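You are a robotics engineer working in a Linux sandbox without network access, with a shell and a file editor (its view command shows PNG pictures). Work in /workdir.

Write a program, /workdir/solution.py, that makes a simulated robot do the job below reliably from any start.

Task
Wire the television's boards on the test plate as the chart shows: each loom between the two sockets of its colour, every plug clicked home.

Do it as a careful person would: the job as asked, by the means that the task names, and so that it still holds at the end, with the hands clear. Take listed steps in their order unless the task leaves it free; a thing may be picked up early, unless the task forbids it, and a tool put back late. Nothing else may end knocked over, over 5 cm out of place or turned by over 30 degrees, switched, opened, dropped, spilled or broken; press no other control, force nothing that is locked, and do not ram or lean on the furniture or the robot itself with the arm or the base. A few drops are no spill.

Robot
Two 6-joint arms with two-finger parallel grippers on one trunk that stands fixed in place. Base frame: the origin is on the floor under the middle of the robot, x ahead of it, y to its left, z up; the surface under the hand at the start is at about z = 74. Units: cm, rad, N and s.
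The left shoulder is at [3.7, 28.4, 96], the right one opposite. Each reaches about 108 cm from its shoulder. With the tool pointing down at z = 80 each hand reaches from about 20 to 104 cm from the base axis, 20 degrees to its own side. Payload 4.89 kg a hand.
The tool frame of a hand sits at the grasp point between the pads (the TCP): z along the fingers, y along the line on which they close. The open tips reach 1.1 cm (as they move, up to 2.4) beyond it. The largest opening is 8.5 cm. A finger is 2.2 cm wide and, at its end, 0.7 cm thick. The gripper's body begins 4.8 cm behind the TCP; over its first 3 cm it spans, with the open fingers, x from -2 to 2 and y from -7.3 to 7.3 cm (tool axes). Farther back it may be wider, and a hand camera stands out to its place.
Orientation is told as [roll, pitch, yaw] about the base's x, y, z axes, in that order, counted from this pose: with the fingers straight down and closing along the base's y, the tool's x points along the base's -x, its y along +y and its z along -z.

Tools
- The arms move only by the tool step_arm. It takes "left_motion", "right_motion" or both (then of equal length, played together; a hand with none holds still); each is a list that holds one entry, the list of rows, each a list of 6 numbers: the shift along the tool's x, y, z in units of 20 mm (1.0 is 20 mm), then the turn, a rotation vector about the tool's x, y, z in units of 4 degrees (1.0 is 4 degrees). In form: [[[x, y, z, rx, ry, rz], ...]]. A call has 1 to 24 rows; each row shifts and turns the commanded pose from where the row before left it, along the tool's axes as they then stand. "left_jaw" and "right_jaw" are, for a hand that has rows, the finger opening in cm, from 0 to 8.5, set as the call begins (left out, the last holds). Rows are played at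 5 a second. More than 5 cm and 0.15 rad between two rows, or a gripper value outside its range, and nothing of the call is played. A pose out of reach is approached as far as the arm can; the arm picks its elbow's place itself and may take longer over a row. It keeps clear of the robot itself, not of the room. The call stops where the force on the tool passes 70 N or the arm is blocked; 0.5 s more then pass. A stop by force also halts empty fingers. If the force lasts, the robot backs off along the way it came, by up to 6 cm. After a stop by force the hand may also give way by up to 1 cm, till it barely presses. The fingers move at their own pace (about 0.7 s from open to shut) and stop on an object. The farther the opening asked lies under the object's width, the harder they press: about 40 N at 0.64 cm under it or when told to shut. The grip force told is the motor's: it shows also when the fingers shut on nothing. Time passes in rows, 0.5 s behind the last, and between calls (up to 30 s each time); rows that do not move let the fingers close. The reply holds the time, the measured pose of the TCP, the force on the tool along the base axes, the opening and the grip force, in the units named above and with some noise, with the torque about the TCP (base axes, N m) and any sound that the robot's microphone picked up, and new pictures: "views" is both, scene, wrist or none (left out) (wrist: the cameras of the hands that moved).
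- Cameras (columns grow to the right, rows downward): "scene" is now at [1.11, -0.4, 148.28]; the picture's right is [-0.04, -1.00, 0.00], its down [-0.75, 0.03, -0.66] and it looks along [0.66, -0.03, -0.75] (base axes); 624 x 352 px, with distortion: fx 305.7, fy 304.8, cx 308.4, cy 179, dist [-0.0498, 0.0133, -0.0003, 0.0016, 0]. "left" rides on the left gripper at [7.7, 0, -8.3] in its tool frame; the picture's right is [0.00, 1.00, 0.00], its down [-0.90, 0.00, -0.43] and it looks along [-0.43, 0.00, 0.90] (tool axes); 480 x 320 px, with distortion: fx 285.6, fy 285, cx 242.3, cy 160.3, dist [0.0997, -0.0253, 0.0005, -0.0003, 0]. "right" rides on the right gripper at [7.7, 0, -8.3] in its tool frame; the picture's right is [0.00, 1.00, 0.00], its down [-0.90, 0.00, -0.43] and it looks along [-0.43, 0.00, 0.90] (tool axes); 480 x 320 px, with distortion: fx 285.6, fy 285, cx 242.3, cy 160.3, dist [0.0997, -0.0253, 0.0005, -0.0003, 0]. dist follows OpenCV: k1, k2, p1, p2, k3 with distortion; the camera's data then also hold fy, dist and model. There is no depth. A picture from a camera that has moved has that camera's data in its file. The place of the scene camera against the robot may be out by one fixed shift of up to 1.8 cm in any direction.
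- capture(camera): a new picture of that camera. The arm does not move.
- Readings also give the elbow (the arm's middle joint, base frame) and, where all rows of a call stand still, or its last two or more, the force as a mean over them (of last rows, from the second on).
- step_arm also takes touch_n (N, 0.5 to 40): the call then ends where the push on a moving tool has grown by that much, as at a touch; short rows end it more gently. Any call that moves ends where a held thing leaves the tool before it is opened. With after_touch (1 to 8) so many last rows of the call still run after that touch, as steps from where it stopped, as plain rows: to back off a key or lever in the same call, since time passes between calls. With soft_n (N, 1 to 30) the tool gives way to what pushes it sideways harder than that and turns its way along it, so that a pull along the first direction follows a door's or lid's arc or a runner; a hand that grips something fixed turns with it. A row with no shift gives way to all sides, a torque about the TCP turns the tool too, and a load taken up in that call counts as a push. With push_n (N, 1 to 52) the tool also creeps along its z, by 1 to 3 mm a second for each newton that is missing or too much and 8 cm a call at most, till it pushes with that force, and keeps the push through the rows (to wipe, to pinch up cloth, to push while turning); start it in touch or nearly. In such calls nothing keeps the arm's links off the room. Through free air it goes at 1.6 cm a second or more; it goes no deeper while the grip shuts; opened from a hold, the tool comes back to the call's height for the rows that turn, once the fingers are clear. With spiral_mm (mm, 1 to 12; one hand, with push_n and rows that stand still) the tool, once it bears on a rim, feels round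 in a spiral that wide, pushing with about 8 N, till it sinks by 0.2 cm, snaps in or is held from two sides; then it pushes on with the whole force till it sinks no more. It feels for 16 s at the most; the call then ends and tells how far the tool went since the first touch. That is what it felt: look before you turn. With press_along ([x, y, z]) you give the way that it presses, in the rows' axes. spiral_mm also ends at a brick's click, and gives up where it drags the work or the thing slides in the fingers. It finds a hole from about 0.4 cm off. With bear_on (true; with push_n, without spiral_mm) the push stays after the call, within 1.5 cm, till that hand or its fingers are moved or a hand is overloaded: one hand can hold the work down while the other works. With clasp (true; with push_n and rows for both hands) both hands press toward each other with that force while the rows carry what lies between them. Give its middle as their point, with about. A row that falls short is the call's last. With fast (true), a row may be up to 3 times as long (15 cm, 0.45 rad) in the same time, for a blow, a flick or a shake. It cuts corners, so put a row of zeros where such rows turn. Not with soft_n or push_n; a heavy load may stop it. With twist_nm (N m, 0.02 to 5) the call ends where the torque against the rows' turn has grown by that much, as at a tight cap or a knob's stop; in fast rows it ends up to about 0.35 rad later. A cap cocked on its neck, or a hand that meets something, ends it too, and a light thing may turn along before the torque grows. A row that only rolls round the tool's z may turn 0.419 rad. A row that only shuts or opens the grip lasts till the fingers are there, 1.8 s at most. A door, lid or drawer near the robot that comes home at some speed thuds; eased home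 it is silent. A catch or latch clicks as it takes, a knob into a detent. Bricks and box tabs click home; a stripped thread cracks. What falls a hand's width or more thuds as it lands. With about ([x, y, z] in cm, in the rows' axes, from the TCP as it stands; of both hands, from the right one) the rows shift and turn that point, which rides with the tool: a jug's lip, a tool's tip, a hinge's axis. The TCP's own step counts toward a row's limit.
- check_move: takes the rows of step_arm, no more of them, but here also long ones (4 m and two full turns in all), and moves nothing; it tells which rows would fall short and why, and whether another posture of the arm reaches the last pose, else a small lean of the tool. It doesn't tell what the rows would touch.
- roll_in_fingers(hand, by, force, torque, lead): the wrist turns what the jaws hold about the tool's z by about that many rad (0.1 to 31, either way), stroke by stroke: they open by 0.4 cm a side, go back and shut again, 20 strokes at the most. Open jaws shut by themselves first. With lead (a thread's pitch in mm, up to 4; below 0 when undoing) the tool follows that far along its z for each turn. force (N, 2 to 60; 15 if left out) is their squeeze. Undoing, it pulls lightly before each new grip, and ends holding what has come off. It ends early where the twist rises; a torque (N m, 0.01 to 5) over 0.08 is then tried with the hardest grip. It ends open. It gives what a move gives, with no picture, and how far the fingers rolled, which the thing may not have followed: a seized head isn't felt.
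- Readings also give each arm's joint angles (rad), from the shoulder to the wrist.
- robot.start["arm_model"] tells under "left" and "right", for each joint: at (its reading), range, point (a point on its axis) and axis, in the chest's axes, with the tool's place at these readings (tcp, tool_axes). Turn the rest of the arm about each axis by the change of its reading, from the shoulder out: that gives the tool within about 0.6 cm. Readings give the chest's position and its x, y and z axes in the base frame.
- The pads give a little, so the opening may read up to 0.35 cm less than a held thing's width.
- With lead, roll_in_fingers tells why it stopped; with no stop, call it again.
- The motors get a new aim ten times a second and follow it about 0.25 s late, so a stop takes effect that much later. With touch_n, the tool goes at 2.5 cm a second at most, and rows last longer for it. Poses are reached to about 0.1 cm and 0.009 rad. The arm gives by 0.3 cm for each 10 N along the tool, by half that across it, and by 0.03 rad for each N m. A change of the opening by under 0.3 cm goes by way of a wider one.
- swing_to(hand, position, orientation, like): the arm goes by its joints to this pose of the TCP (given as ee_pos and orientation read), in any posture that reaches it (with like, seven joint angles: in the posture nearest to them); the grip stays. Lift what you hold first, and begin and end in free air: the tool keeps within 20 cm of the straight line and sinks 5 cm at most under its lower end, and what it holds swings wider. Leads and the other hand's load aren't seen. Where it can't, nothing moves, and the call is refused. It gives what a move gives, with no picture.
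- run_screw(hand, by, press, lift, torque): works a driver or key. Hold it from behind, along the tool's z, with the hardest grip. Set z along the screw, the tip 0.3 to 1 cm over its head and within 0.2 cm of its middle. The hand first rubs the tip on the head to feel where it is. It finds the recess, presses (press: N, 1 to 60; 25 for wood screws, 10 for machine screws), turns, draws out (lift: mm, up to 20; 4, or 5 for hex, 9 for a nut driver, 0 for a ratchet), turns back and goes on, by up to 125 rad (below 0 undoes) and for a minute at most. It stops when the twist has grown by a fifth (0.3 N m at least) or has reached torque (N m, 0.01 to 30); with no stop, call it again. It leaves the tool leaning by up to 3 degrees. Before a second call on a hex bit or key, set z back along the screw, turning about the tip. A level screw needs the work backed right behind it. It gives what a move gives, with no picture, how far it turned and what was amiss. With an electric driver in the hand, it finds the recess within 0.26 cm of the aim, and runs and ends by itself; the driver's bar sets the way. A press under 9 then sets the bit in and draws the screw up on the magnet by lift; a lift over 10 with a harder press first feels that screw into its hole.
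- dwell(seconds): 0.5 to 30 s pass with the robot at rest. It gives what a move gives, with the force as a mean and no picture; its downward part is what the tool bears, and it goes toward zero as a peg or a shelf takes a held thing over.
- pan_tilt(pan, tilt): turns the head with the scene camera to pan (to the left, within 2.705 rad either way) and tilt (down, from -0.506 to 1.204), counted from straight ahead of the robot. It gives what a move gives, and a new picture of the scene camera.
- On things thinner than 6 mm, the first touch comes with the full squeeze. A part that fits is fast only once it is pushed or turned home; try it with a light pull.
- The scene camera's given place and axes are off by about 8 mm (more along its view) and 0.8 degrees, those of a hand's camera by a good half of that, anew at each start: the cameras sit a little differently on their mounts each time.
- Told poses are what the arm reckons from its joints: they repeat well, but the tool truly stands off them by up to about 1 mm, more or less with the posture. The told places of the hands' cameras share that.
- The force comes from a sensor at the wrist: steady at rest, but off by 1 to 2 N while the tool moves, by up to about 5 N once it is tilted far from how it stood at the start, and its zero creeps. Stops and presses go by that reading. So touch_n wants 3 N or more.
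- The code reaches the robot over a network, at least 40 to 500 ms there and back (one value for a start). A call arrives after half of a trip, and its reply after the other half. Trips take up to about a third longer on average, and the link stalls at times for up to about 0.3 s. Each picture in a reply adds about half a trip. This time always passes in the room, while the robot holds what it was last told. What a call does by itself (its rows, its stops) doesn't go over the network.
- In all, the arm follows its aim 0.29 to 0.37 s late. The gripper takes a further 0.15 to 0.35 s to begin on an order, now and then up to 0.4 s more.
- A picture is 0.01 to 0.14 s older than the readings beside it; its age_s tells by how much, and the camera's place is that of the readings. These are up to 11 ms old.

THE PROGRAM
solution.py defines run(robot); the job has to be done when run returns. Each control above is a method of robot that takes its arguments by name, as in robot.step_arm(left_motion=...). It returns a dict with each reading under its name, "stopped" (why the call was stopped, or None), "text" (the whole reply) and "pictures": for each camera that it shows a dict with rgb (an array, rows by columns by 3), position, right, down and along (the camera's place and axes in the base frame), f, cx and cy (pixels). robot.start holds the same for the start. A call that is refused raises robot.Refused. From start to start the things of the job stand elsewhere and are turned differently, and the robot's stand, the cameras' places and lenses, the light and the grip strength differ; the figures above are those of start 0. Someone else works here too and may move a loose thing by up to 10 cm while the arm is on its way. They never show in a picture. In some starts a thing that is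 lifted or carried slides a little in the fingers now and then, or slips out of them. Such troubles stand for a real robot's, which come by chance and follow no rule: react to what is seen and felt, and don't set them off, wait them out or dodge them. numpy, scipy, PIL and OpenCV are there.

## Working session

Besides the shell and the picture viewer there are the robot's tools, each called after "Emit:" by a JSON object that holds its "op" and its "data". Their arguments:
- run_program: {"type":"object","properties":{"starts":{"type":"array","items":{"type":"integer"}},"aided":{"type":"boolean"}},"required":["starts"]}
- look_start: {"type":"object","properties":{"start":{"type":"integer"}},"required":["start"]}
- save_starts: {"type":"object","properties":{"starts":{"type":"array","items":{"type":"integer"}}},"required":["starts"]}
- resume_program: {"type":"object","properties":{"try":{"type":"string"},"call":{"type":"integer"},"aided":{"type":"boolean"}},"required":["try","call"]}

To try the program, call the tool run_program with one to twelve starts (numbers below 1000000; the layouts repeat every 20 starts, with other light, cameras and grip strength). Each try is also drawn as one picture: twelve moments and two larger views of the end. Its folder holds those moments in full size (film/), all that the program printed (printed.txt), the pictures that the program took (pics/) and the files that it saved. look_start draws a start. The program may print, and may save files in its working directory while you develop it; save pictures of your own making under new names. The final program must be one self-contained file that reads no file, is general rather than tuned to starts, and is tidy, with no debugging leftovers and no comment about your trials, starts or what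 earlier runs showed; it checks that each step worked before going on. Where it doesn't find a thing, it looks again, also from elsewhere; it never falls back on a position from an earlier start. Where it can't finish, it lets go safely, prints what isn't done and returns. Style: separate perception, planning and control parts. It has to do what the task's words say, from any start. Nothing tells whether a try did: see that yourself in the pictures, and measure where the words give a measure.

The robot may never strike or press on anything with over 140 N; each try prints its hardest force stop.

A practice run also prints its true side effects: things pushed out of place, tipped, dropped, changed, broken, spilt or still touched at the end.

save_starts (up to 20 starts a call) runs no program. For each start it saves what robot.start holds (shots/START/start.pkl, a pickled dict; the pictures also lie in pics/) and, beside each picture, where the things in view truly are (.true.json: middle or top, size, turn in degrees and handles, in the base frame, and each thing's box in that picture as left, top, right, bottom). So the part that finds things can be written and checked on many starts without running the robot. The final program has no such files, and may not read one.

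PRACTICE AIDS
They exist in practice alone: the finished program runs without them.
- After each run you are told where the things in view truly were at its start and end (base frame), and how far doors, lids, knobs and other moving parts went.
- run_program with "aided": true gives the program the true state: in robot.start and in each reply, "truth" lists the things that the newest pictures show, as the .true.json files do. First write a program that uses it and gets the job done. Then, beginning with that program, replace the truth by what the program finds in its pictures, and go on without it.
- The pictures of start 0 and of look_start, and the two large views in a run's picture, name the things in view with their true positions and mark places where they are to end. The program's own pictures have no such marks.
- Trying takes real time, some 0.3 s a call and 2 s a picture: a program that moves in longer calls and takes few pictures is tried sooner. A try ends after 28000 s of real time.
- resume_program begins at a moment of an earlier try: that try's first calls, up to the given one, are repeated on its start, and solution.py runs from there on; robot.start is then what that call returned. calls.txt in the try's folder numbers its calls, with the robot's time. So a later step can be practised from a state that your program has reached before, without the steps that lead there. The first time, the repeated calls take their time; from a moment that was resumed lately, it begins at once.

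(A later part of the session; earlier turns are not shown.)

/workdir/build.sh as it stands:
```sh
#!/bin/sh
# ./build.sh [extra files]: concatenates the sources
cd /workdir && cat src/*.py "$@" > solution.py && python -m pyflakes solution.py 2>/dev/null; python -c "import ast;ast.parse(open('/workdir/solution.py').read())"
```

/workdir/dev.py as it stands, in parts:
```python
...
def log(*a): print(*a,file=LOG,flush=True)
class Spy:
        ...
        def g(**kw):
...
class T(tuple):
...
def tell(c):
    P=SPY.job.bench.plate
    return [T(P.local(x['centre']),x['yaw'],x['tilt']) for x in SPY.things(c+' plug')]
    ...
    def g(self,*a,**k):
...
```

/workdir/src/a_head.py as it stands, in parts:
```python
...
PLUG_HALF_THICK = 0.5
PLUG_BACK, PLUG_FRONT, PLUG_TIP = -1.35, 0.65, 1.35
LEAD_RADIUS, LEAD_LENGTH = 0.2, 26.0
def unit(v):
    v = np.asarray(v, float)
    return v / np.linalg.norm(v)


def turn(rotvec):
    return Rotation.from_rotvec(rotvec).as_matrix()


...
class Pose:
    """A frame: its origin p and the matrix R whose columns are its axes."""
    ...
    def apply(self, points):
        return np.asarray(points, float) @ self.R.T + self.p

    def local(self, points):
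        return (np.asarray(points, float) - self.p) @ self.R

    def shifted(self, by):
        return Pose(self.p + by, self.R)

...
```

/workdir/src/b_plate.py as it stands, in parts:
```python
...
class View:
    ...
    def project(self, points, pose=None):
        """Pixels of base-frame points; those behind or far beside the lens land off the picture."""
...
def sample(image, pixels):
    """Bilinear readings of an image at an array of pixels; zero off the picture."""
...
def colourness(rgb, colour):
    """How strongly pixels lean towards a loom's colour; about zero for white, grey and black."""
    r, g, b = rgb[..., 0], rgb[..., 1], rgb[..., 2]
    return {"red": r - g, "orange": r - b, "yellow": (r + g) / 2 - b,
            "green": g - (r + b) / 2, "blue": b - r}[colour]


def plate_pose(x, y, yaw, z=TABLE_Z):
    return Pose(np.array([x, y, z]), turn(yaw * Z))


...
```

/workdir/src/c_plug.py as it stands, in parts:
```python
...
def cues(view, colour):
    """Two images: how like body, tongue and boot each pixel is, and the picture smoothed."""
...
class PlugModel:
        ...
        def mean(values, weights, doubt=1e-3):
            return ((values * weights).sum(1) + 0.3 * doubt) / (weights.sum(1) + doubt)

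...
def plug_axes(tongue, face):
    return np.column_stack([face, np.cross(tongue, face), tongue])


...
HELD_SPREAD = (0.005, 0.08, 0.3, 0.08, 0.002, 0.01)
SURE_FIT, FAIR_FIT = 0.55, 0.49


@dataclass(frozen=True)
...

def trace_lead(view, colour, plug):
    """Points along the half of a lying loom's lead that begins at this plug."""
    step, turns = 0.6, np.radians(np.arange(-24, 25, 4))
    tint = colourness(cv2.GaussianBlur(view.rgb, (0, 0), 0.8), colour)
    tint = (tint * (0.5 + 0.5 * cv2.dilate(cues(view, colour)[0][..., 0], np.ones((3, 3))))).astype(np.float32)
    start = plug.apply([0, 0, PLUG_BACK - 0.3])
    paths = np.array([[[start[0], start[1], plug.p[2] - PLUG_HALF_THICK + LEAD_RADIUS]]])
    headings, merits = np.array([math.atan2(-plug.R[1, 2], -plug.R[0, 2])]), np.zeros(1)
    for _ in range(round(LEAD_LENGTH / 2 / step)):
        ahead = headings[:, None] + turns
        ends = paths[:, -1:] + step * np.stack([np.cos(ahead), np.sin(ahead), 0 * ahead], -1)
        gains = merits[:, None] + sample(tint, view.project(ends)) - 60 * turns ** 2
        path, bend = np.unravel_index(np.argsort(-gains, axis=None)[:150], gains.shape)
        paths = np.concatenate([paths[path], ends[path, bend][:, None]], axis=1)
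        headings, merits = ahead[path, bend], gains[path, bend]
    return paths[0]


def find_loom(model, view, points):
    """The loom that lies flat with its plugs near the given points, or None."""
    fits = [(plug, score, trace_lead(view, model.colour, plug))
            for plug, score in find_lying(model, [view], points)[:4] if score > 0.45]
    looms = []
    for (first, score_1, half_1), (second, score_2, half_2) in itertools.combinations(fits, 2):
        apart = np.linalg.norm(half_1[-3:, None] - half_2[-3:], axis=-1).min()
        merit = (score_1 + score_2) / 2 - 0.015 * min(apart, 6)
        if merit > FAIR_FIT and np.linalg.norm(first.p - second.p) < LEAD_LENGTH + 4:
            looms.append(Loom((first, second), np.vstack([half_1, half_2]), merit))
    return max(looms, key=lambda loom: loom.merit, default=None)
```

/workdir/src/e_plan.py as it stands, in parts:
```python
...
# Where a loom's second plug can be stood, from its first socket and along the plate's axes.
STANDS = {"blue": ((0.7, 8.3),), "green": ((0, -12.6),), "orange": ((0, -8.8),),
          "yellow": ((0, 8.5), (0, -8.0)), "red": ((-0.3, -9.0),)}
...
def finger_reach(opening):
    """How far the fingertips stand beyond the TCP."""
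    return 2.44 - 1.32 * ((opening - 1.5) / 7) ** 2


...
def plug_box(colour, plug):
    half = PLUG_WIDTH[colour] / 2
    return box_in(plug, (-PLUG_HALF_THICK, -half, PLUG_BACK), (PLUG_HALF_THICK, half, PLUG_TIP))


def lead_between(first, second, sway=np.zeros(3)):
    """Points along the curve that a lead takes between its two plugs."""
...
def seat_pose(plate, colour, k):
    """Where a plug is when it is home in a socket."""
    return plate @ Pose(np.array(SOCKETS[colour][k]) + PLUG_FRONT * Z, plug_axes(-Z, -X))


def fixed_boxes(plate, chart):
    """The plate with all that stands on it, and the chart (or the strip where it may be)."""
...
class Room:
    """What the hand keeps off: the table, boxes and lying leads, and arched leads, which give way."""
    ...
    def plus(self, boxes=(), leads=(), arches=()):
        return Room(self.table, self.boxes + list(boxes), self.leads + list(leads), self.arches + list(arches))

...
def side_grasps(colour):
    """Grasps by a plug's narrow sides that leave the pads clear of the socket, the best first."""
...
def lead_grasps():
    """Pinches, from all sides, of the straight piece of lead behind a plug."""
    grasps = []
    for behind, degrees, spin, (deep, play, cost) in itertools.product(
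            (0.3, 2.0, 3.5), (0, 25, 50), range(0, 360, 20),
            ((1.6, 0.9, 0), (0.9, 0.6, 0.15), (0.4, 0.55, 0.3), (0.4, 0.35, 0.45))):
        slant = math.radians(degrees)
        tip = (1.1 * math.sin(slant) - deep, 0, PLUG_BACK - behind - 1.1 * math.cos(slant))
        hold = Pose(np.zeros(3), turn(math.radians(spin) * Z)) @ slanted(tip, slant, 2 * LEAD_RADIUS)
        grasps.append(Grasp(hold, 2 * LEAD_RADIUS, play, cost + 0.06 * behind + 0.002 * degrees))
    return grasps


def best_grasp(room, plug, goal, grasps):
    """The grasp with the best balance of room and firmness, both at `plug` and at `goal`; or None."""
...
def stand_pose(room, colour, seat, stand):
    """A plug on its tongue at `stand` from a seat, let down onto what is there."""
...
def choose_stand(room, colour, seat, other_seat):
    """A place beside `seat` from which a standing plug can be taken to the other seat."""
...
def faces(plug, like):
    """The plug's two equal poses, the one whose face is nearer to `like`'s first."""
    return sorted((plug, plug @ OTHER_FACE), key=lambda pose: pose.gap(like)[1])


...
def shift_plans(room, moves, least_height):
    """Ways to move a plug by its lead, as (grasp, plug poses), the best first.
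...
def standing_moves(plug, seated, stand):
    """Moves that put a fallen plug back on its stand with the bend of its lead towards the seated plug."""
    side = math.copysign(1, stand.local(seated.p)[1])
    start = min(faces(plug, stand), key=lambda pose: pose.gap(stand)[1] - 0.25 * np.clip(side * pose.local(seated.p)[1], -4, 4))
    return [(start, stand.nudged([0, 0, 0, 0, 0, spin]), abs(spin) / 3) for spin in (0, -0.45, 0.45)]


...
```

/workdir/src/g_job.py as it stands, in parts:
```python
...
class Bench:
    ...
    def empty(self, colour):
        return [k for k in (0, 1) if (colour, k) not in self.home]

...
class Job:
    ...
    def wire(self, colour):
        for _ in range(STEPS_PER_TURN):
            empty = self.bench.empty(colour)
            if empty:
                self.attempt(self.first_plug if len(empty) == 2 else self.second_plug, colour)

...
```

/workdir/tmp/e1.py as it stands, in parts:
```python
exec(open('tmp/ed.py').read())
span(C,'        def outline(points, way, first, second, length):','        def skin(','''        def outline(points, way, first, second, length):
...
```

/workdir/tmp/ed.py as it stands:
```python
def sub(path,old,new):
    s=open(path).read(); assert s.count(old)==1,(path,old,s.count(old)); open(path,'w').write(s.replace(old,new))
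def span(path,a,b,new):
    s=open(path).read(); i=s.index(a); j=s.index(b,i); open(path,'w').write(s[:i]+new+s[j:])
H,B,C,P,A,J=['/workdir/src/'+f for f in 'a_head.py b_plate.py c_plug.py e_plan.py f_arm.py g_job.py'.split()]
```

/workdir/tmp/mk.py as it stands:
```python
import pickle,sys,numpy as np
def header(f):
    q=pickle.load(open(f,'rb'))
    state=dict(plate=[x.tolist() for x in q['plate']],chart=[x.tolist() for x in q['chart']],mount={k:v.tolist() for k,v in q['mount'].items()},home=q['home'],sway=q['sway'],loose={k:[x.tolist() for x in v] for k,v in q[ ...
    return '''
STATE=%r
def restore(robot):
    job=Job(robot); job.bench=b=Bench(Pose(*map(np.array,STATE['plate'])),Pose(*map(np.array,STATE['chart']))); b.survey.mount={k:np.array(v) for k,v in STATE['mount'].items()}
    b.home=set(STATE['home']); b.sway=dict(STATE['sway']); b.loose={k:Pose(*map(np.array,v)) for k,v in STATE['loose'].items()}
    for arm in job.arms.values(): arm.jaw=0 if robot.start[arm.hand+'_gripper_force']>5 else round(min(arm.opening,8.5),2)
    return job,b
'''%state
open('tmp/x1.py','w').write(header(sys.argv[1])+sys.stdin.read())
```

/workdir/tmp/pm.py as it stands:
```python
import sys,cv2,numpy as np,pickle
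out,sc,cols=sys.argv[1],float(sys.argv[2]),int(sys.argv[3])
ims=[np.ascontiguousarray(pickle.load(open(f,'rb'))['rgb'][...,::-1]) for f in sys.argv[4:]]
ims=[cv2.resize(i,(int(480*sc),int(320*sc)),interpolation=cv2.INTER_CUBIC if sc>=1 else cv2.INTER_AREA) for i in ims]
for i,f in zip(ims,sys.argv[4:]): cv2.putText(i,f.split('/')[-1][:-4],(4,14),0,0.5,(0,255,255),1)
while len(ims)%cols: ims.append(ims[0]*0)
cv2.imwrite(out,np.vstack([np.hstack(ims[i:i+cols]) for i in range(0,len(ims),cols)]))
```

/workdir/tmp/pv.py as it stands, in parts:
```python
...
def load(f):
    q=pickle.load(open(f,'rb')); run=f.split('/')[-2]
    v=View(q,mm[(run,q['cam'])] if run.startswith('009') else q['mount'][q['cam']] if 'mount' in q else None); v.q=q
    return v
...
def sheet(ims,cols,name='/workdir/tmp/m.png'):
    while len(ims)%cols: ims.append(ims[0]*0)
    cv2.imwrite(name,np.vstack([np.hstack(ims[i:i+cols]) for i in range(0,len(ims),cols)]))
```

View /workdir/tmp/m.png

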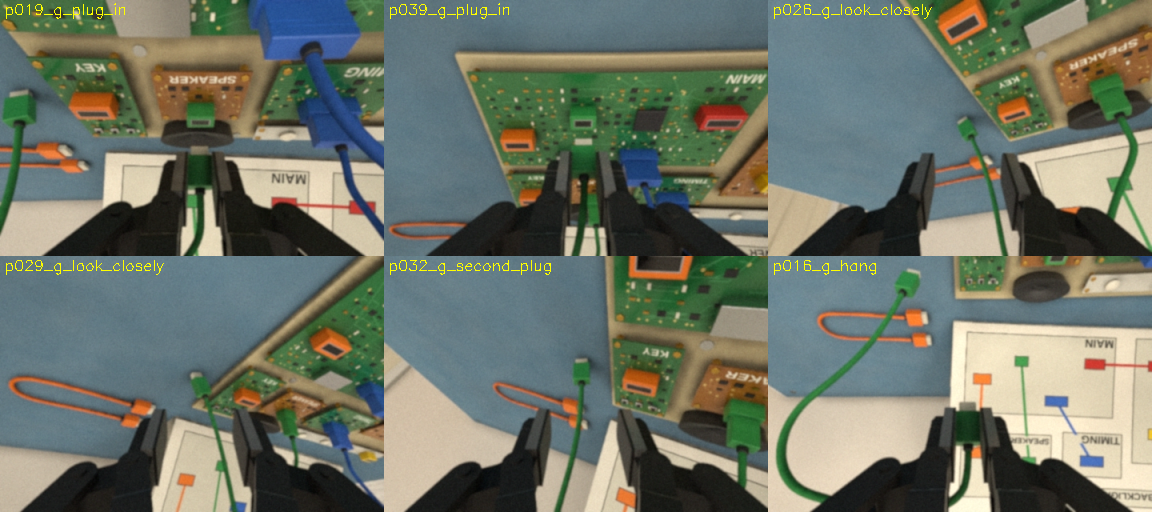

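```bash
cd /workdir && cat > tmp/c19.py <<'E'
exec(open('tmp/pv.py').read())
plate=plate_pose(68,0,0)
boxes=fixed_boxes(plate,plate_pose(17,10,0,0))+[plug_box(c,seat_pose(plate,c,k)) for c,k in (('blue',0),('blue',1),('green',0))]
room=Room(74,boxes)
seat=seat_pose(plate,'green',0); other=seat_pose(plate,'green',1)
for y in np.arange(-10.8,-15.5,-0.4):
    out=[]
    t0=5.6*(-y-9)
    for tilt in (t0,t0-10,t0/2,0):
        p=stand_pose(room,'green',seat,(0,y)); p=p.shifted(0.2*Z)@Pose(PLUG_TIP*Z,turn(np.radians(t0)*X))@Pose(-PLUG_TIP*Z,turn(np.radians(tilt-t0)*X)); g=best_grasp(room,p,other,side_grasps('green'))
        out.append('%5.2f %5.1f %3.1f:%4s |'%(p.R[1,2],p.p[1],p.p[2]-74,'%.2f'%g.cost if g else '--'))
    print('%5.1f'%(y-9),' '.join(out))
E
python3 tmp/c19.py
```

```text
-19.8 -0.18 -19.6 1.5:  -- | -0.00 -19.6 1.5:  -- | -0.09 -19.6 1.5:  -- |  0.00 -19.6 1.5:  -- |
-20.2 -0.21 -19.9 1.5:  -- | -0.04 -19.9 1.5:0.53 | -0.11 -19.9 1.5:  -- |  0.00 -19.9 1.5:0.53 |
-20.6 -0.25 -20.3 1.5:  -- | -0.08 -20.3 1.5:0.39 | -0.13 -20.3 1.5:0.40 | -0.00 -20.3 1.5:0.40 |
-21.0 -0.29 -20.6 1.5:0.53 | -0.12 -20.6 1.5:0.19 | -0.15 -20.6 1.5:0.27 | -0.00 -20.6 1.5:0.35 |
-21.4 -0.33 -21.0 1.5:  -- | -0.16 -21.0 1.5:0.40 | -0.17 -21.0 1.5:0.40 |  0.00 -21.0 1.5:0.19 |
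-21.8 -0.36 -21.3 1.5:0.32 | -0.20 -21.3 1.5:0.35 | -0.18 -21.3 1.5:0.35 | -0.00 -21.3 1.5:0.14 |
-22.2 -0.40 -21.7 1.4:0.11 | -0.23 -21.7 1.4:0.11 | -0.20 -21.7 1.4:0.11 |  0.00 -21.7 1.4:0.11 |
-22.6 -0.43 -22.0 1.4:0.19 | -0.27 -22.0 1.4:0.11 | -0.22 -22.0 1.4:0.11 | -0.00 -22.0 1.4:0.06 |
-23.0 -0.47 -22.4 1.4:0.24 | -0.31 -22.4 1.4:0.06 | -0.24 -22.4 1.4:0.06 |  0.00 -22.4 1.4:0.06 |
-23.4 -0.50 -22.7 1.4:0.19 | -0.35 -22.7 1.4:0.06 | -0.26 -22.7 1.4:0.06 |  0.00 -22.7 1.4:0.06 |
-23.8 -0.54 -23.1 1.3:0.29 | -0.38 -23.1 1.3:0.06 | -0.28 -23.1 1.3:0.06 |  0.00 -23.1 1.3:0.06 |
-24.2 -0.57 -23.4 1.3:0.42 | -0.42 -23.4 1.3:0.06 | -0.30 -23.4 1.3:0.06 |  0.00 -23.4 1.3:0.06 |
```

```bash
cd /workdir && python3 - <<'E'
exec(open('tmp/ed.py').read())
sub(P,'"green": ((0, -12.6),)','"green": ((0, -13.2),)')
sub(P,'(0.3, 2.0, 3.5), (0, 25, 50), range(0, 360, 20),','(0.3, 1.5, 3.0), (0, 20, 35, 50), range(0, 360, 20),')
sub(P,'cost + 0.06 * behind + 0.002 * degrees','cost + 0.2 * behind + 0.002 * degrees')
E
cat > tmp/c20.py <<'E'
exec(open('tmp/pv.py').read())
plate=plate_pose(68,0,0); chart=plate_pose(17.7,2.6,0,0)
def mk(p,a,n):
    a=unit(a); n=unit(np.array(n)-a*(a@n)); return plate@Pose(np.array(p,float),plug_axes(a,n))
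def sg(g): return 'slant %.0f tip %s play %.2f'%(np.degrees(np.arcsin(g.hold.R[2,2])),g.hold.apply([0,0,finger_reach(g.width)]),g.play)
def plans_for(c,plug,done):
    boxes=fixed_boxes(plate,chart)+[plug_box(k,seat_pose(plate,k,i)) for k in done for i in (0,1)]+[plug_box(c,seat_pose(plate,c,0))]
    room=Room(74,boxes,arches=[lead_between(seat_pose(plate,k,0),seat_pose(plate,k,1),6*np.sign(STANDS[k][0][1])*Y) for k in done])
    seated,seat=seat_pose(plate,c,0),seat_pose(plate,c,1)
    stand=stand_pose(room,c,seated,choose_stand(room,c,seated,seat))
    own=[lead_between(seated,plug)[:15]]+[lead_between(seated,stand,s*X)[:24] for s in (-4,0,4)]
    direct=any(best_grasp(room,f,seat,side_grasps(c)) for f in faces(plug,seat))
    return shift_plans(room.plus(arches=own),standing_moves(plug,seated,stand),0),direct,room
if __name__=='__main__':
  for plug,done in ((mk([6.51,7.8,1.33],[-.7,.54,-.47],[-.39,.27,.88]),[]),(mk([3.68,7.28,2.06],[-.87,.34,-.35],[-.32,.14,.94]),[]),(mk([3.83,8.23,2],[-.9,.41,-.1],[-.08,.06,.99]),[]),(mk([3.83,8.23,2],[-.9,.41,-.1],[-.08,.06,.99]),['green','orange','yellow','red'])):
    t=time.time(); pl,direct,_=plans_for('blue',plug,done); print(len(pl),direct,'%.1f s'%(time.time()-t))
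    for g,path in pl[:4]: print('   ',sg(g),(path[0]@g.hold).R[:,2],(path[-1]@g.hold).R[:,2],(path[-1]@g.hold).R[:,0])
E
python3 tmp/c20.py
```

```text
276 True 4.3 s
    slant 35 tip [-0.25 -0.09 -3.75] play 0.60 [-0.27 -0.12 -0.95] [ 0.77 -0.28 -0.57] [-0.54  0.2  -0.82]
    slant 50 tip [-0.05 -0.02 -3.56] play 0.60 [-0.43  0.08 -0.9 ] [ 0.6  -0.22 -0.77] [-0.72  0.26 -0.64]
    slant 35 tip [-0.25 -0.09 -3.75] play 0.60 [-0.27 -0.12 -0.95] [ 0.57 -0.59 -0.57] [-0.4   0.41 -0.82]
    slant 50 tip [-0.05 -0.02 -3.56] play 0.60 [-0.43  0.08 -0.9 ] [ 0.45 -0.46 -0.77] [-0.53  0.55 -0.64]
333 True 4.9 s
    slant 50 tip [-0.05 -0.02 -2.36] play 0.60 [-0.55 -0.03 -0.83] [ 0.6  -0.22 -0.77] [-0.72  0.26 -0.64]
    slant 50 tip [-0.05 -0.02 -2.36] play 0.60 [-0.55 -0.03 -0.83] [ 0.45 -0.46 -0.77] [-0.53  0.55 -0.64]
    slant 50 tip [ 0.42  0.15 -2.36] play 0.55 [-0.55 -0.03 -0.83] [ 0.6  -0.22 -0.77] [-0.72  0.26 -0.64]
    slant 50 tip [-0.76  0.   -2.36] play 0.90 [-0.46  0.17 -0.87] [ 0.64  0.   -0.77] [-0.77  0.   -0.64]
56 True 2.1 s
    slant 35 tip [ 0.22  0.08 -2.55] play 0.55 [-0.57 -0.07 -0.82] [ 0.57 -0.59 -0.57] [-0.4   0.41 -0.82]
    slant 35 tip [ 0.22  0.08 -2.55] play 0.35 [-0.57 -0.07 -0.82] [ 0.57 -0.59 -0.57] [-0.4   0.41 -0.82]
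    slant 35 tip [-0.25 -0.09 -2.55] play 0.60 [-0.57 -0.07 -0.82] [ 0.81  0.08 -0.57] [-0.57 -0.06 -0.82]
    slant 35 tip [ 0.22  0.08 -2.55] play 0.55 [-0.57 -0.07 -0.82] [ 0.81  0.08 -0.57] [-0.57 -0.06 -0.82]
33 True 2.3 s
    slant 35 tip [ 0.22  0.08 -2.55] play 0.55 [-0.57 -0.07 -0.82] [ 0.57 -0.59 -0.57] [-0.4   0.41 -0.82]
    slant 35 tip [ 0.22  0.08 -2.55] play 0.35 [-0.57 -0.07 -0.82] [ 0.57 -0.59 -0.57] [-0.4   0.41 -0.82]
    slant 35 tip [-0.27  0.   -3.75] play 0.60 [-0.45  0.19 -0.87] [ 0.74 -0.36 -0.57] [-0.52  0.25 -0.82]
    slant 50 tip [ 0.34 -0.28 -2.36] play 0.55 [-0.48  0.66 -0.58] [ 0.62  0.16 -0.77] [-0.74 -0.19 -0.64]
```

```bash
cd /workdir && python3 tmp/mk.py runs/041_start38/p122_b_look_closely.pkl <<'E'
def _run(robot):
    job,b=restore(robot)
    job.wire('blue')
    log('END',b.empty('blue'),tell('blue'))
E
./build.sh dev.py tmp/x1.py; ls runs/041_start38/p1[12][0-9]_*
```

```text
runs/041_start38/p122_b_look_closely.pkl
runs/041_start38/p125_b_look_closely.pkl
runs/041_start38/p129_b_look_closely.pkl
```

Emit:
{"op": "resume_program", "data": {"try": "041_start38", "call": 119, "aided": true}}

```text
start 38: the program ran to its end; ended at 599 s after 249 calls; force stops 0; side effects: none; picture: runs/044_start38/film.png
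truly, at the start (base frame, cm): red loom middle [57.3, 38.0, 74.3]; red plug middle [53.5, 30.3, 74.5], turned 65.0 degrees; red plug middle [57.2, 29.8, 74.5], turned -58.0 degrees; yellow loom middle [67.6, 36.1, 74.3]; yellow plug middle [69.6, 28.2, 74.5], turned -79.0 degrees; yellow plug middle [74.0, 29.7, 74.5], turned 129.0 degrees; blue loom middle [70.5, -32.4, 74.4]; blue plug middle [70.1, -23.9, 74.6], turned 76.0 degrees; blue plug middle [73.0, -24.5, 74.5], turned 76.0 degrees; green loom middle [64.8, -28.6, 74.5]; green plug middle [58.0, -22.9, 74.5], turned 54.0 degrees; green plug middle [62.1, -20.8, 74.5], turned 34.0 degrees; orange loom middle [84.1, -26.7, 74.3]; orange plug middle [78.0, -20.7, 74.5], turned 41.0 degrees; orange plug middle [81.9, -18.4, 74.5], turned -86.0 degrees; wiring chart middle [94.7, 6.8, 87.3], turned -90.0 degrees
truly, at the end (base frame, cm): red loom middle [57.3, 38.0, 74.3]; red plug middle [53.5, 30.3, 74.5], turned 65.0 degrees; red plug middle [57.2, 29.8, 74.5], turned -58.0 degrees; yellow loom middle [67.6, 36.1, 74.3]; yellow plug middle [69.6, 28.2, 74.5], turned -79.0 degrees; yellow plug middle [74.0, 29.7, 74.5], turned 129.0 degrees; blue loom middle [79.4, 5.7, 76.7]; blue plug middle [73.4, 3.5, 77.3], turned 180.0 degrees; blue plug middle [74.7, 12.4, 75.3], turned 168.0 degrees; orange loom middle [84.1, -26.7, 74.3]; orange plug middle [78.0, -20.7, 74.5], turned 41.0 degrees; orange plug middle [81.9, -18.4, 74.5], turned -86.0 degrees; wiring chart middle [94.7, 6.8, 87.3], turned -90.0 degrees
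blue: the fingers shut to 0.00 cm on a width of 0.40 cm
blue: the fingers shut to 0.00 cm on a width of 0.40 cm
blue: the fingers shut to 0.00 cm on a width of 0.40 cm
blue: the fingers shut to 0.08 cm on a width of 0.40 cm
blue: the fingers shut to 0.00 cm on a width of 0.40 cm
blue: the fingers shut to 0.00 cm on a width of 0.40 cm
blue: the fingers shut to 0.00 cm on a width of 0.40 cm
blue: the fingers shut to 0.00 cm on a width of 0.40 cm
```

```bash
cd /workdir && grep -v -E 'force on the tool|refine|stand_again|second_plug|\] look_closely|TROUBLE in shift' runs/044_start38/log.txt | cut -c1-170 | awk '/check:/{n++; next} {if(n) print "   ("n" checks)"; n=0; print}' | head -70; python3 tmp/pm.py tmp/m.png 0.8 4 $(ls runs/044_start38/p*.pkl | head -12)
```

```text
   look_closely -> [P([3.83 8.23 1.99] a[-0.91 0.41 -0.11] n[-0.09 0.06 0.99]) [. .]]
   truth [[4.95 -0.56 3.26] y-180 t3, [3.88 8.14 1.96] y142 t85]
   (1 checks)
[7] shift_plug P([5.70 7.80 1.95] a[0 0 -1.00] n[-1.00 0 0]) ()
   (2 checks)
[11] close_on right P([3.83 8.23 1.99] a[-0.91 0.41 -0.11] n[-0.09 0.06 0.99]) G(slant35 at[0.22 -0.08 -2.55] play0.55 c0.43)
   TROUBLE in close_on the fingers shut to 0.00 cm on a width of 0.40 cm
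[14] let_go
   way_out 3 [2.33 6.43 4.76] tool z [-0.34 0.44 -0.83]
      [16] ['right hand out of reach, approached as far as the arm can: row 9 (row 9: joint 3 at its end (1 is at the shoulder); short by 1.3 cm and 0.0 rad)']
   look_closely -> [P([3.87 8.66 1.92] a[-0.85 0.53 -0.01] n[-0.01 0.01 1.00]) [. .]]
   truth [[4.95 -0.56 3.26] y180 t4, [3.98 8.54 1.86] y30 t90]
[22] shift_plug P([5.70 7.80 1.95] a[0 0 -1.00] n[-1.00 0 0]) ()
   (1 checks)
[25] close_on right P([3.87 8.66 1.92] a[-0.85 0.53 -0.01] n[-0.01 0.01 1.00]) G(slant35 at[0.22 -0.08 -2.55] play0.55 c0.43)
   opening 0.39 off [-0.08 -0.01 0.05]
   truth [[4.95 -0.56 3.26] y-180 t5, [6.18 8.14 1.26] y168 t72]
   look_closely -> [P([6.17 8.17 1.23] a[-0.92 0.22 -0.34] n[0.33 -0.09 -0.94]) [. .]]
   truth [[4.95 -0.56 3.26] y-180 t5, [6.18 8.14 1.26] y168 t72]
   (1 checks)
[40] shift_plug P([5.70 7.80 1.95] a[0 0 -1.00] n[-1.00 0 0]) ()
   (13 checks)
[55] close_on right P([6.17 8.17 1.23] a[-0.92 0.22 -0.34] n[-0.33 0.09 0.94]) G(slant35 at[0.18 -0.15 -5.25] play0.55 c0.97)
   TROUBLE in close_on the fingers shut to 0.00 cm on a width of 0.40 cm
[58] let_go
   way_out 3 [-1.20 5.12 6.47] tool z [-0.20 0.58 -0.79]
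   look_closely -> [P([6.19 8.18 1.24] a[-0.91 0.22 -0.34] n[0.33 -0.09 -0.94]) [. .]]
   truth [[4.95 -0.56 3.26] y180 t5, [6.18 8.14 1.26] y168 t72]
   (1 checks)
[67] shift_plug P([5.70 7.80 1.95] a[0 0 -1.00] n[-1.00 0 0]) ()
   (13 checks)
[82] close_on right P([6.19 8.18 1.24] a[-0.91 0.22 -0.34] n[-0.33 0.09 0.94]) G(slant35 at[0.18 -0.15 -5.25] play0.55 c0.97)
   TROUBLE in close_on the fingers shut to 0.00 cm on a width of 0.40 cm
[85] let_go
   way_out 3 [-1.17 5.12 6.47] tool z [-0.20 0.58 -0.79]
   (1 checks)
   look_closely -> [P([6.25 8.20 1.19] a[-0.90 0.24 -0.36] n[-0.35 0.10 0.93]) [. . .]]
   truth [[4.95 -0.56 3.26] y180 t5, [6.18 8.14 1.26] y168 t72]
   (1 checks)
[98] shift_plug P([5.70 7.80 1.95] a[0 0 -1.00] n[-1.00 0 0]) ()
   (12 checks)
[112] close_on right P([6.25 8.20 1.19] a[-0.90 0.24 -0.36] n[-0.35 0.10 0.93]) G(slant35 at[0.22 -0.08 -3.75] play0.55 c0.67)
   TROUBLE in close_on the fingers shut to 0.08 cm on a width of 0.40 cm
[115] let_go
   way_out 3 [-0.04 6.97 4.56] tool z [-0.18 0.33 -0.93]
      [117] ['right hand out of reach, approached as far as the arm can: row 11 (row 11: joint 3 at its end (1 is at the shoulder); short by 1.2 cm and 0.0 rad)']
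   look_closely -> [P([6.14 8.42 1.24] a[-0.91 0.23 -0.36] n[0.34 -0.10 -0.93]) [. .]]
   truth [[4.95 -0.56 3.26] y180 t5, [6.18 8.34 1.26] y167 t71]
   (1 checks)
[124] shift_plug P([5.70 7.80 1.95] a[0 0 -1.00] n[-1.00 0 0]) ()
   (12 checks)
[138] close_on right P([6.14 8.42 1.24] a[-0.91 0.23 -0.36] n[-0.34 0.10 0.93]) G(slant35 at[0.22 -0.08 -3.75] play0.55 c0.67)
   opening 0.23 off [0.03 -0.01 -0.13]
   truth [[4.95 -0.56 3.26] y-180 t5, [6.28 8.34 1.26] y169 t73]
   look_closely -> [P([6.18 8.47 1.22] a[-0.92 0.20 -0.33] n[0.32 -0.08 -0.95]) [. .]]
   truth [[4.95 -0.56 3.26] y-180 t5, [6.28 8.34 1.26] y169 t73]
   (1 checks)
[153] shift_plug P([5.70 7.80 1.95] a[0 0 -1.00] n[-1.00 0 0]) ()
   (11 checks)
[166] close_on right P([6.18 8.47 1.22] a[-0.92 0.20 -0.33] n[-0.32 0.08 0.95]) G(slant35 at[0.18 -0.15 -5.25] play0.55 c0.97)
   TROUBLE in close_on the fingers shut to 0.00 cm on a width of 0.40 cm
[169] let_go
   way_out 3 [-1.20 5.07 6.51] tool z [-0.22 0.58 -0.78]
   look_closely -> [P([6.19 8.45 1.22] a[-0.92 0.21 -0.33] n[0.32 -0.09 -0.94]) [. .]]
   truth [[4.95 -0.56 3.26] y180 t4, [6.28 8.34 1.26] y168 t73]
   (1 checks)
[178] shift_plug P([5.70 7.80 1.95] a[0 0 -1.00] n[-1.00 0 0]) ()
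   (14 checks)
[194] close_on right P([6.19 8.45 1.22] a[-0.92 0.21 -0.33] n[-0.32 0.09 0.94]) G(slant35 at[0.18 -0.15 -5.25] play0.55 c0.97)
   TROUBLE in close_on the fingers shut to 0.00 cm on a width of 0.40 cm
```

View /workdir/tmp/m.png

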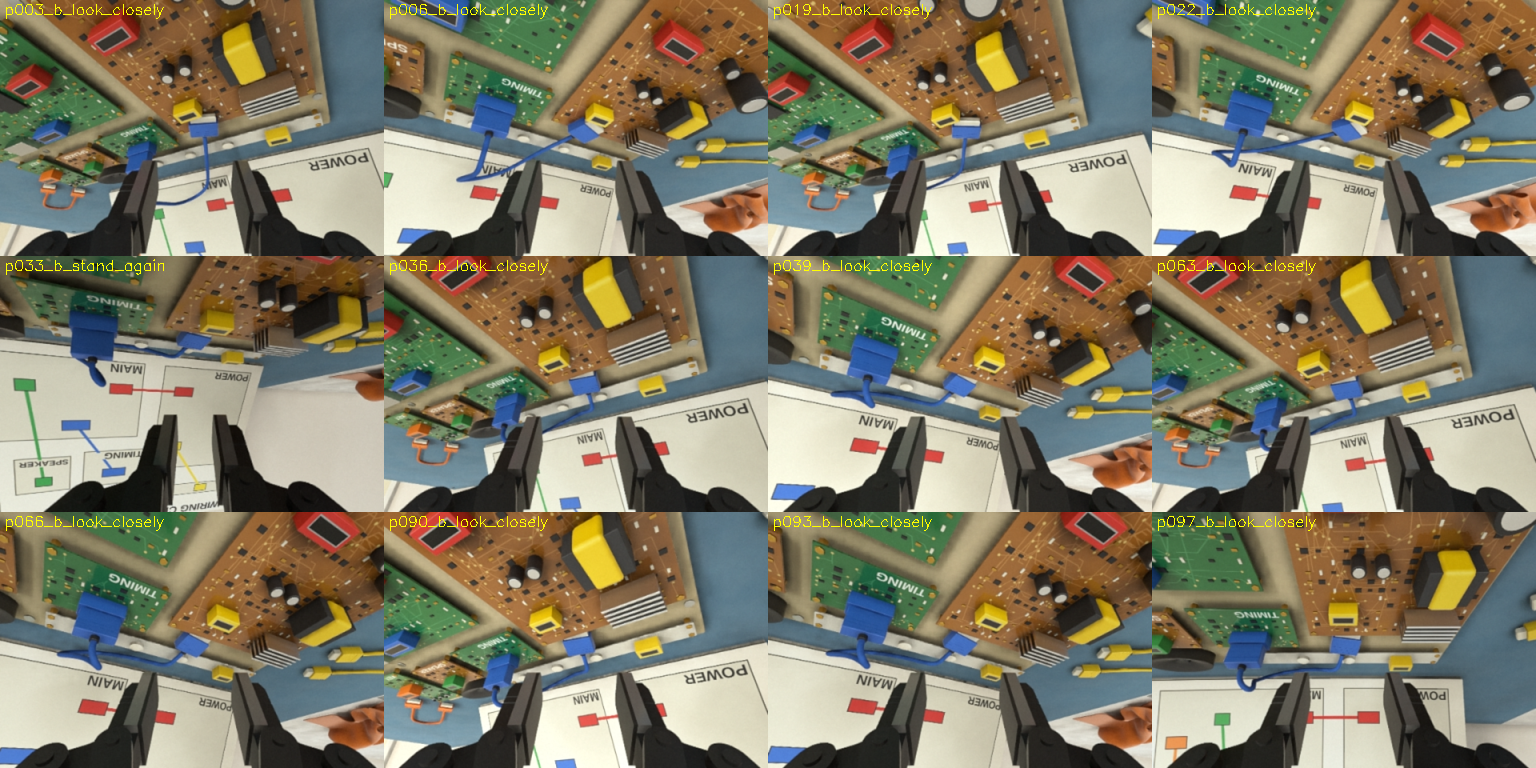

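```bash
cd /workdir && python3 - <<'E'
exec(open('tmp/ed.py').read())
span(C,'def trace_lead(view, colour, plug):','def find_loom','''def trace_lead(views, colour, plug, length):
    """Points, LEAD_STEP apart, along the lead that leaves a plug.  Seen in one view only, it is taken to lie flat."""
    tints = []
    for view in views:
        likeness = cv2.dilate(cues(view, colour)[0][..., 0], np.ones((3, 3)))
        tints.append(colourness(cv2.GaussianBlur(view.rgb, (0, 0), 0.8), colour) * (0.5 + 0.5 * likeness))
    start, flat = plug.apply([0, 0, PLUG_BACK]), len(views) == 1
    if flat:
        start, bends = start + (LEAD_RADIUS - PLUG_HALF_THICK) * Z, np.outer(np.linspace(-0.42, 0.42, 13), X)
    else:
        bends = np.array(list(itertools.product(np.linspace(-0.3, 0.3, 7), np.linspace(-0.3, 0.3, 7), [0])))
    paths, frames, merits = start[None, None], plug.R[None], np.zeros(1)
    for _ in range(round(length / LEAD_STEP)):
        ahead = frames[:, None] @ turn(bends)
        ends = paths[:, -1:] - LEAD_STEP * ahead[..., 2]
        seen = np.mean([sample(tint, view.project(ends)) for view, tint in zip(views, tints)], axis=0)
        gains = merits[:, None] + seen - 60 * np.sum(bends ** 2, axis=1)
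        path, bend = np.unravel_index(np.argsort(-gains, axis=None)[:300], gains.shape)
        paths = np.concatenate([paths[path], ends[path, bend][:, None]], axis=1)
        frames, merits = ahead[path, bend], gains[path, bend]
    return paths[0]


''')
sub(C,'trace_lead(view, model.colour, plug))','trace_lead([view], model.colour, plug, LEAD_LENGTH / 2))')
sub(C,'SURE_FIT, FAIR_FIT = 0.55, 0.49\n','SURE_FIT, FAIR_FIT = 0.55, 0.49\nLEAD_STEP = 0.6\n')
E
cat > tmp/c21.py <<'E'
exec(open('tmp/pv.py').read())
def mk(plate,p,a,n):
    a=unit(a); n=unit(np.array(n)-a*(a@n)); return plate@Pose(np.array(p,float),plug_axes(a,n))
cases=[('044_start38',(3,6),'blue',[3.83,8.23,1.99],[-.91,.41,-.11],[-.09,.06,.99]),('044_start38',(36,39),'blue',[6.17,8.17,1.23],[-.92,.22,-.34],[.33,-.09,-.94]),
('041_start38',(79,82),'blue',[6.51,7.8,1.33],[-.7,.54,-.47],[-.39,.27,.88]),('041_start38',(42,45),'blue',[1.61,-27.92,.51],[.26,.96,-.1],[.03,.1,.99]),
('041_start38',(212,215),'green',[6.85,-15.91,2.52],[-.7,-.17,-.69],[.62,.34,-.71]),('041_start38',(236,239),'orange',[9.42,-24.71,.5],[-.5,.87,0],[0,0,1]),
('043_start35',(26,29),'green',[5.44,-21.37,1.54],[.01,-.38,-.92],[.99,-.13,.06]),('041_start35',(102,105),'green',[2,-19.76,.9],[-.77,-.38,-.51],[-.5,0,.8])]
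ims=[]
for run,ns,c,p,a,n in cases:
    fs=[glob.glob('runs/%s/p%03d_*'%(run,k)) for k in ns]
    if not all(fs): print('missing',run,ns); continue
    views=[load(f[0]) for f in fs]; plate=Pose(*views[0].q['plate']); plug=mk(plate,p,a,n)
    t=time.time(); L=trace_lead(views,c,plug,7.2); print(c,'%.2f s'%(time.time()-t),'z',plate.local(L)[:,2],'off',np.linalg.norm(plug.local(L)[:,:2],axis=1)[2::2])
    for v in views:
        u0=v.project(L[4]); size=110;k=3
        im=cv2.resize(cv2.getRectSubPix(v.rgb.astype(np.uint8),(size,size),tuple(map(float,u0)))[...,::-1],None,fx=k,fy=k,interpolation=cv2.INTER_CUBIC)
        for u in (v.project(L)-u0+(size-1)/2+.5)*k-.5: cv2.circle(im,tuple(np.round(u).astype(int).tolist()),2,(255,0,255),-1)
        ims.append(im)
sheet(ims,4)
E
python3 tmp/c21.py
```

```text
blue 0.04 s z [2.14 2.2  2.27 2.34 2.4  2.47 2.53 2.6  2.66 2.73 2.8  2.86 2.93] off [0. 0. 0. 0. 0. 0.]
blue 0.04 s z [1.69 1.94 2.15 2.35 2.44 2.4  2.19 1.98 1.71 1.45 1.18 0.91 0.65] off [0.06 0.13 0.78 1.64 2.52 3.43]
blue 0.04 s z [1.96 2.3  2.58 2.86 3.09 3.32 3.49 3.71 4.   4.28 4.56 4.84 5.12] off [0.06 0.   0.21 0.34 0.34 0.43]
blue 0.05 s z [0.65 0.76 0.82 0.88 0.94 0.94 0.94 0.89 0.83 0.71 0.59 0.47 0.36] off [0.08 0.19 0.13 0.3  0.69 1.1 ]
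green 0.04 s z [3.45 3.91 4.32 4.78 5.24 5.65 6.06 6.47 6.84 7.21 7.53 7.86 8.18] off [0.06 0.18 0.19 0.13 0.08 0.3 ]
orange 0.04 s z [0.5  0.56 0.56 0.56 0.56 0.5  0.44 0.38 0.38 0.38 0.38 0.38 0.38] off [0.13 0.13 0.13 0.21 0.27 0.32]
green 0.04 s z [2.79 3.36 3.91 4.47 5.04 5.62 6.19 6.76 7.35 7.93 8.52 9.1  9.68] off [0.08 0.13 0.25 0.42 0.62 1.  ]
green 0.04 s z [1.59 1.94 2.3  2.7  3.1  3.51 3.93 4.34 4.76 5.17 5.58 6.03 6.48] off [0.12 0.36 0.64 1.04 1.6  2.25]
```

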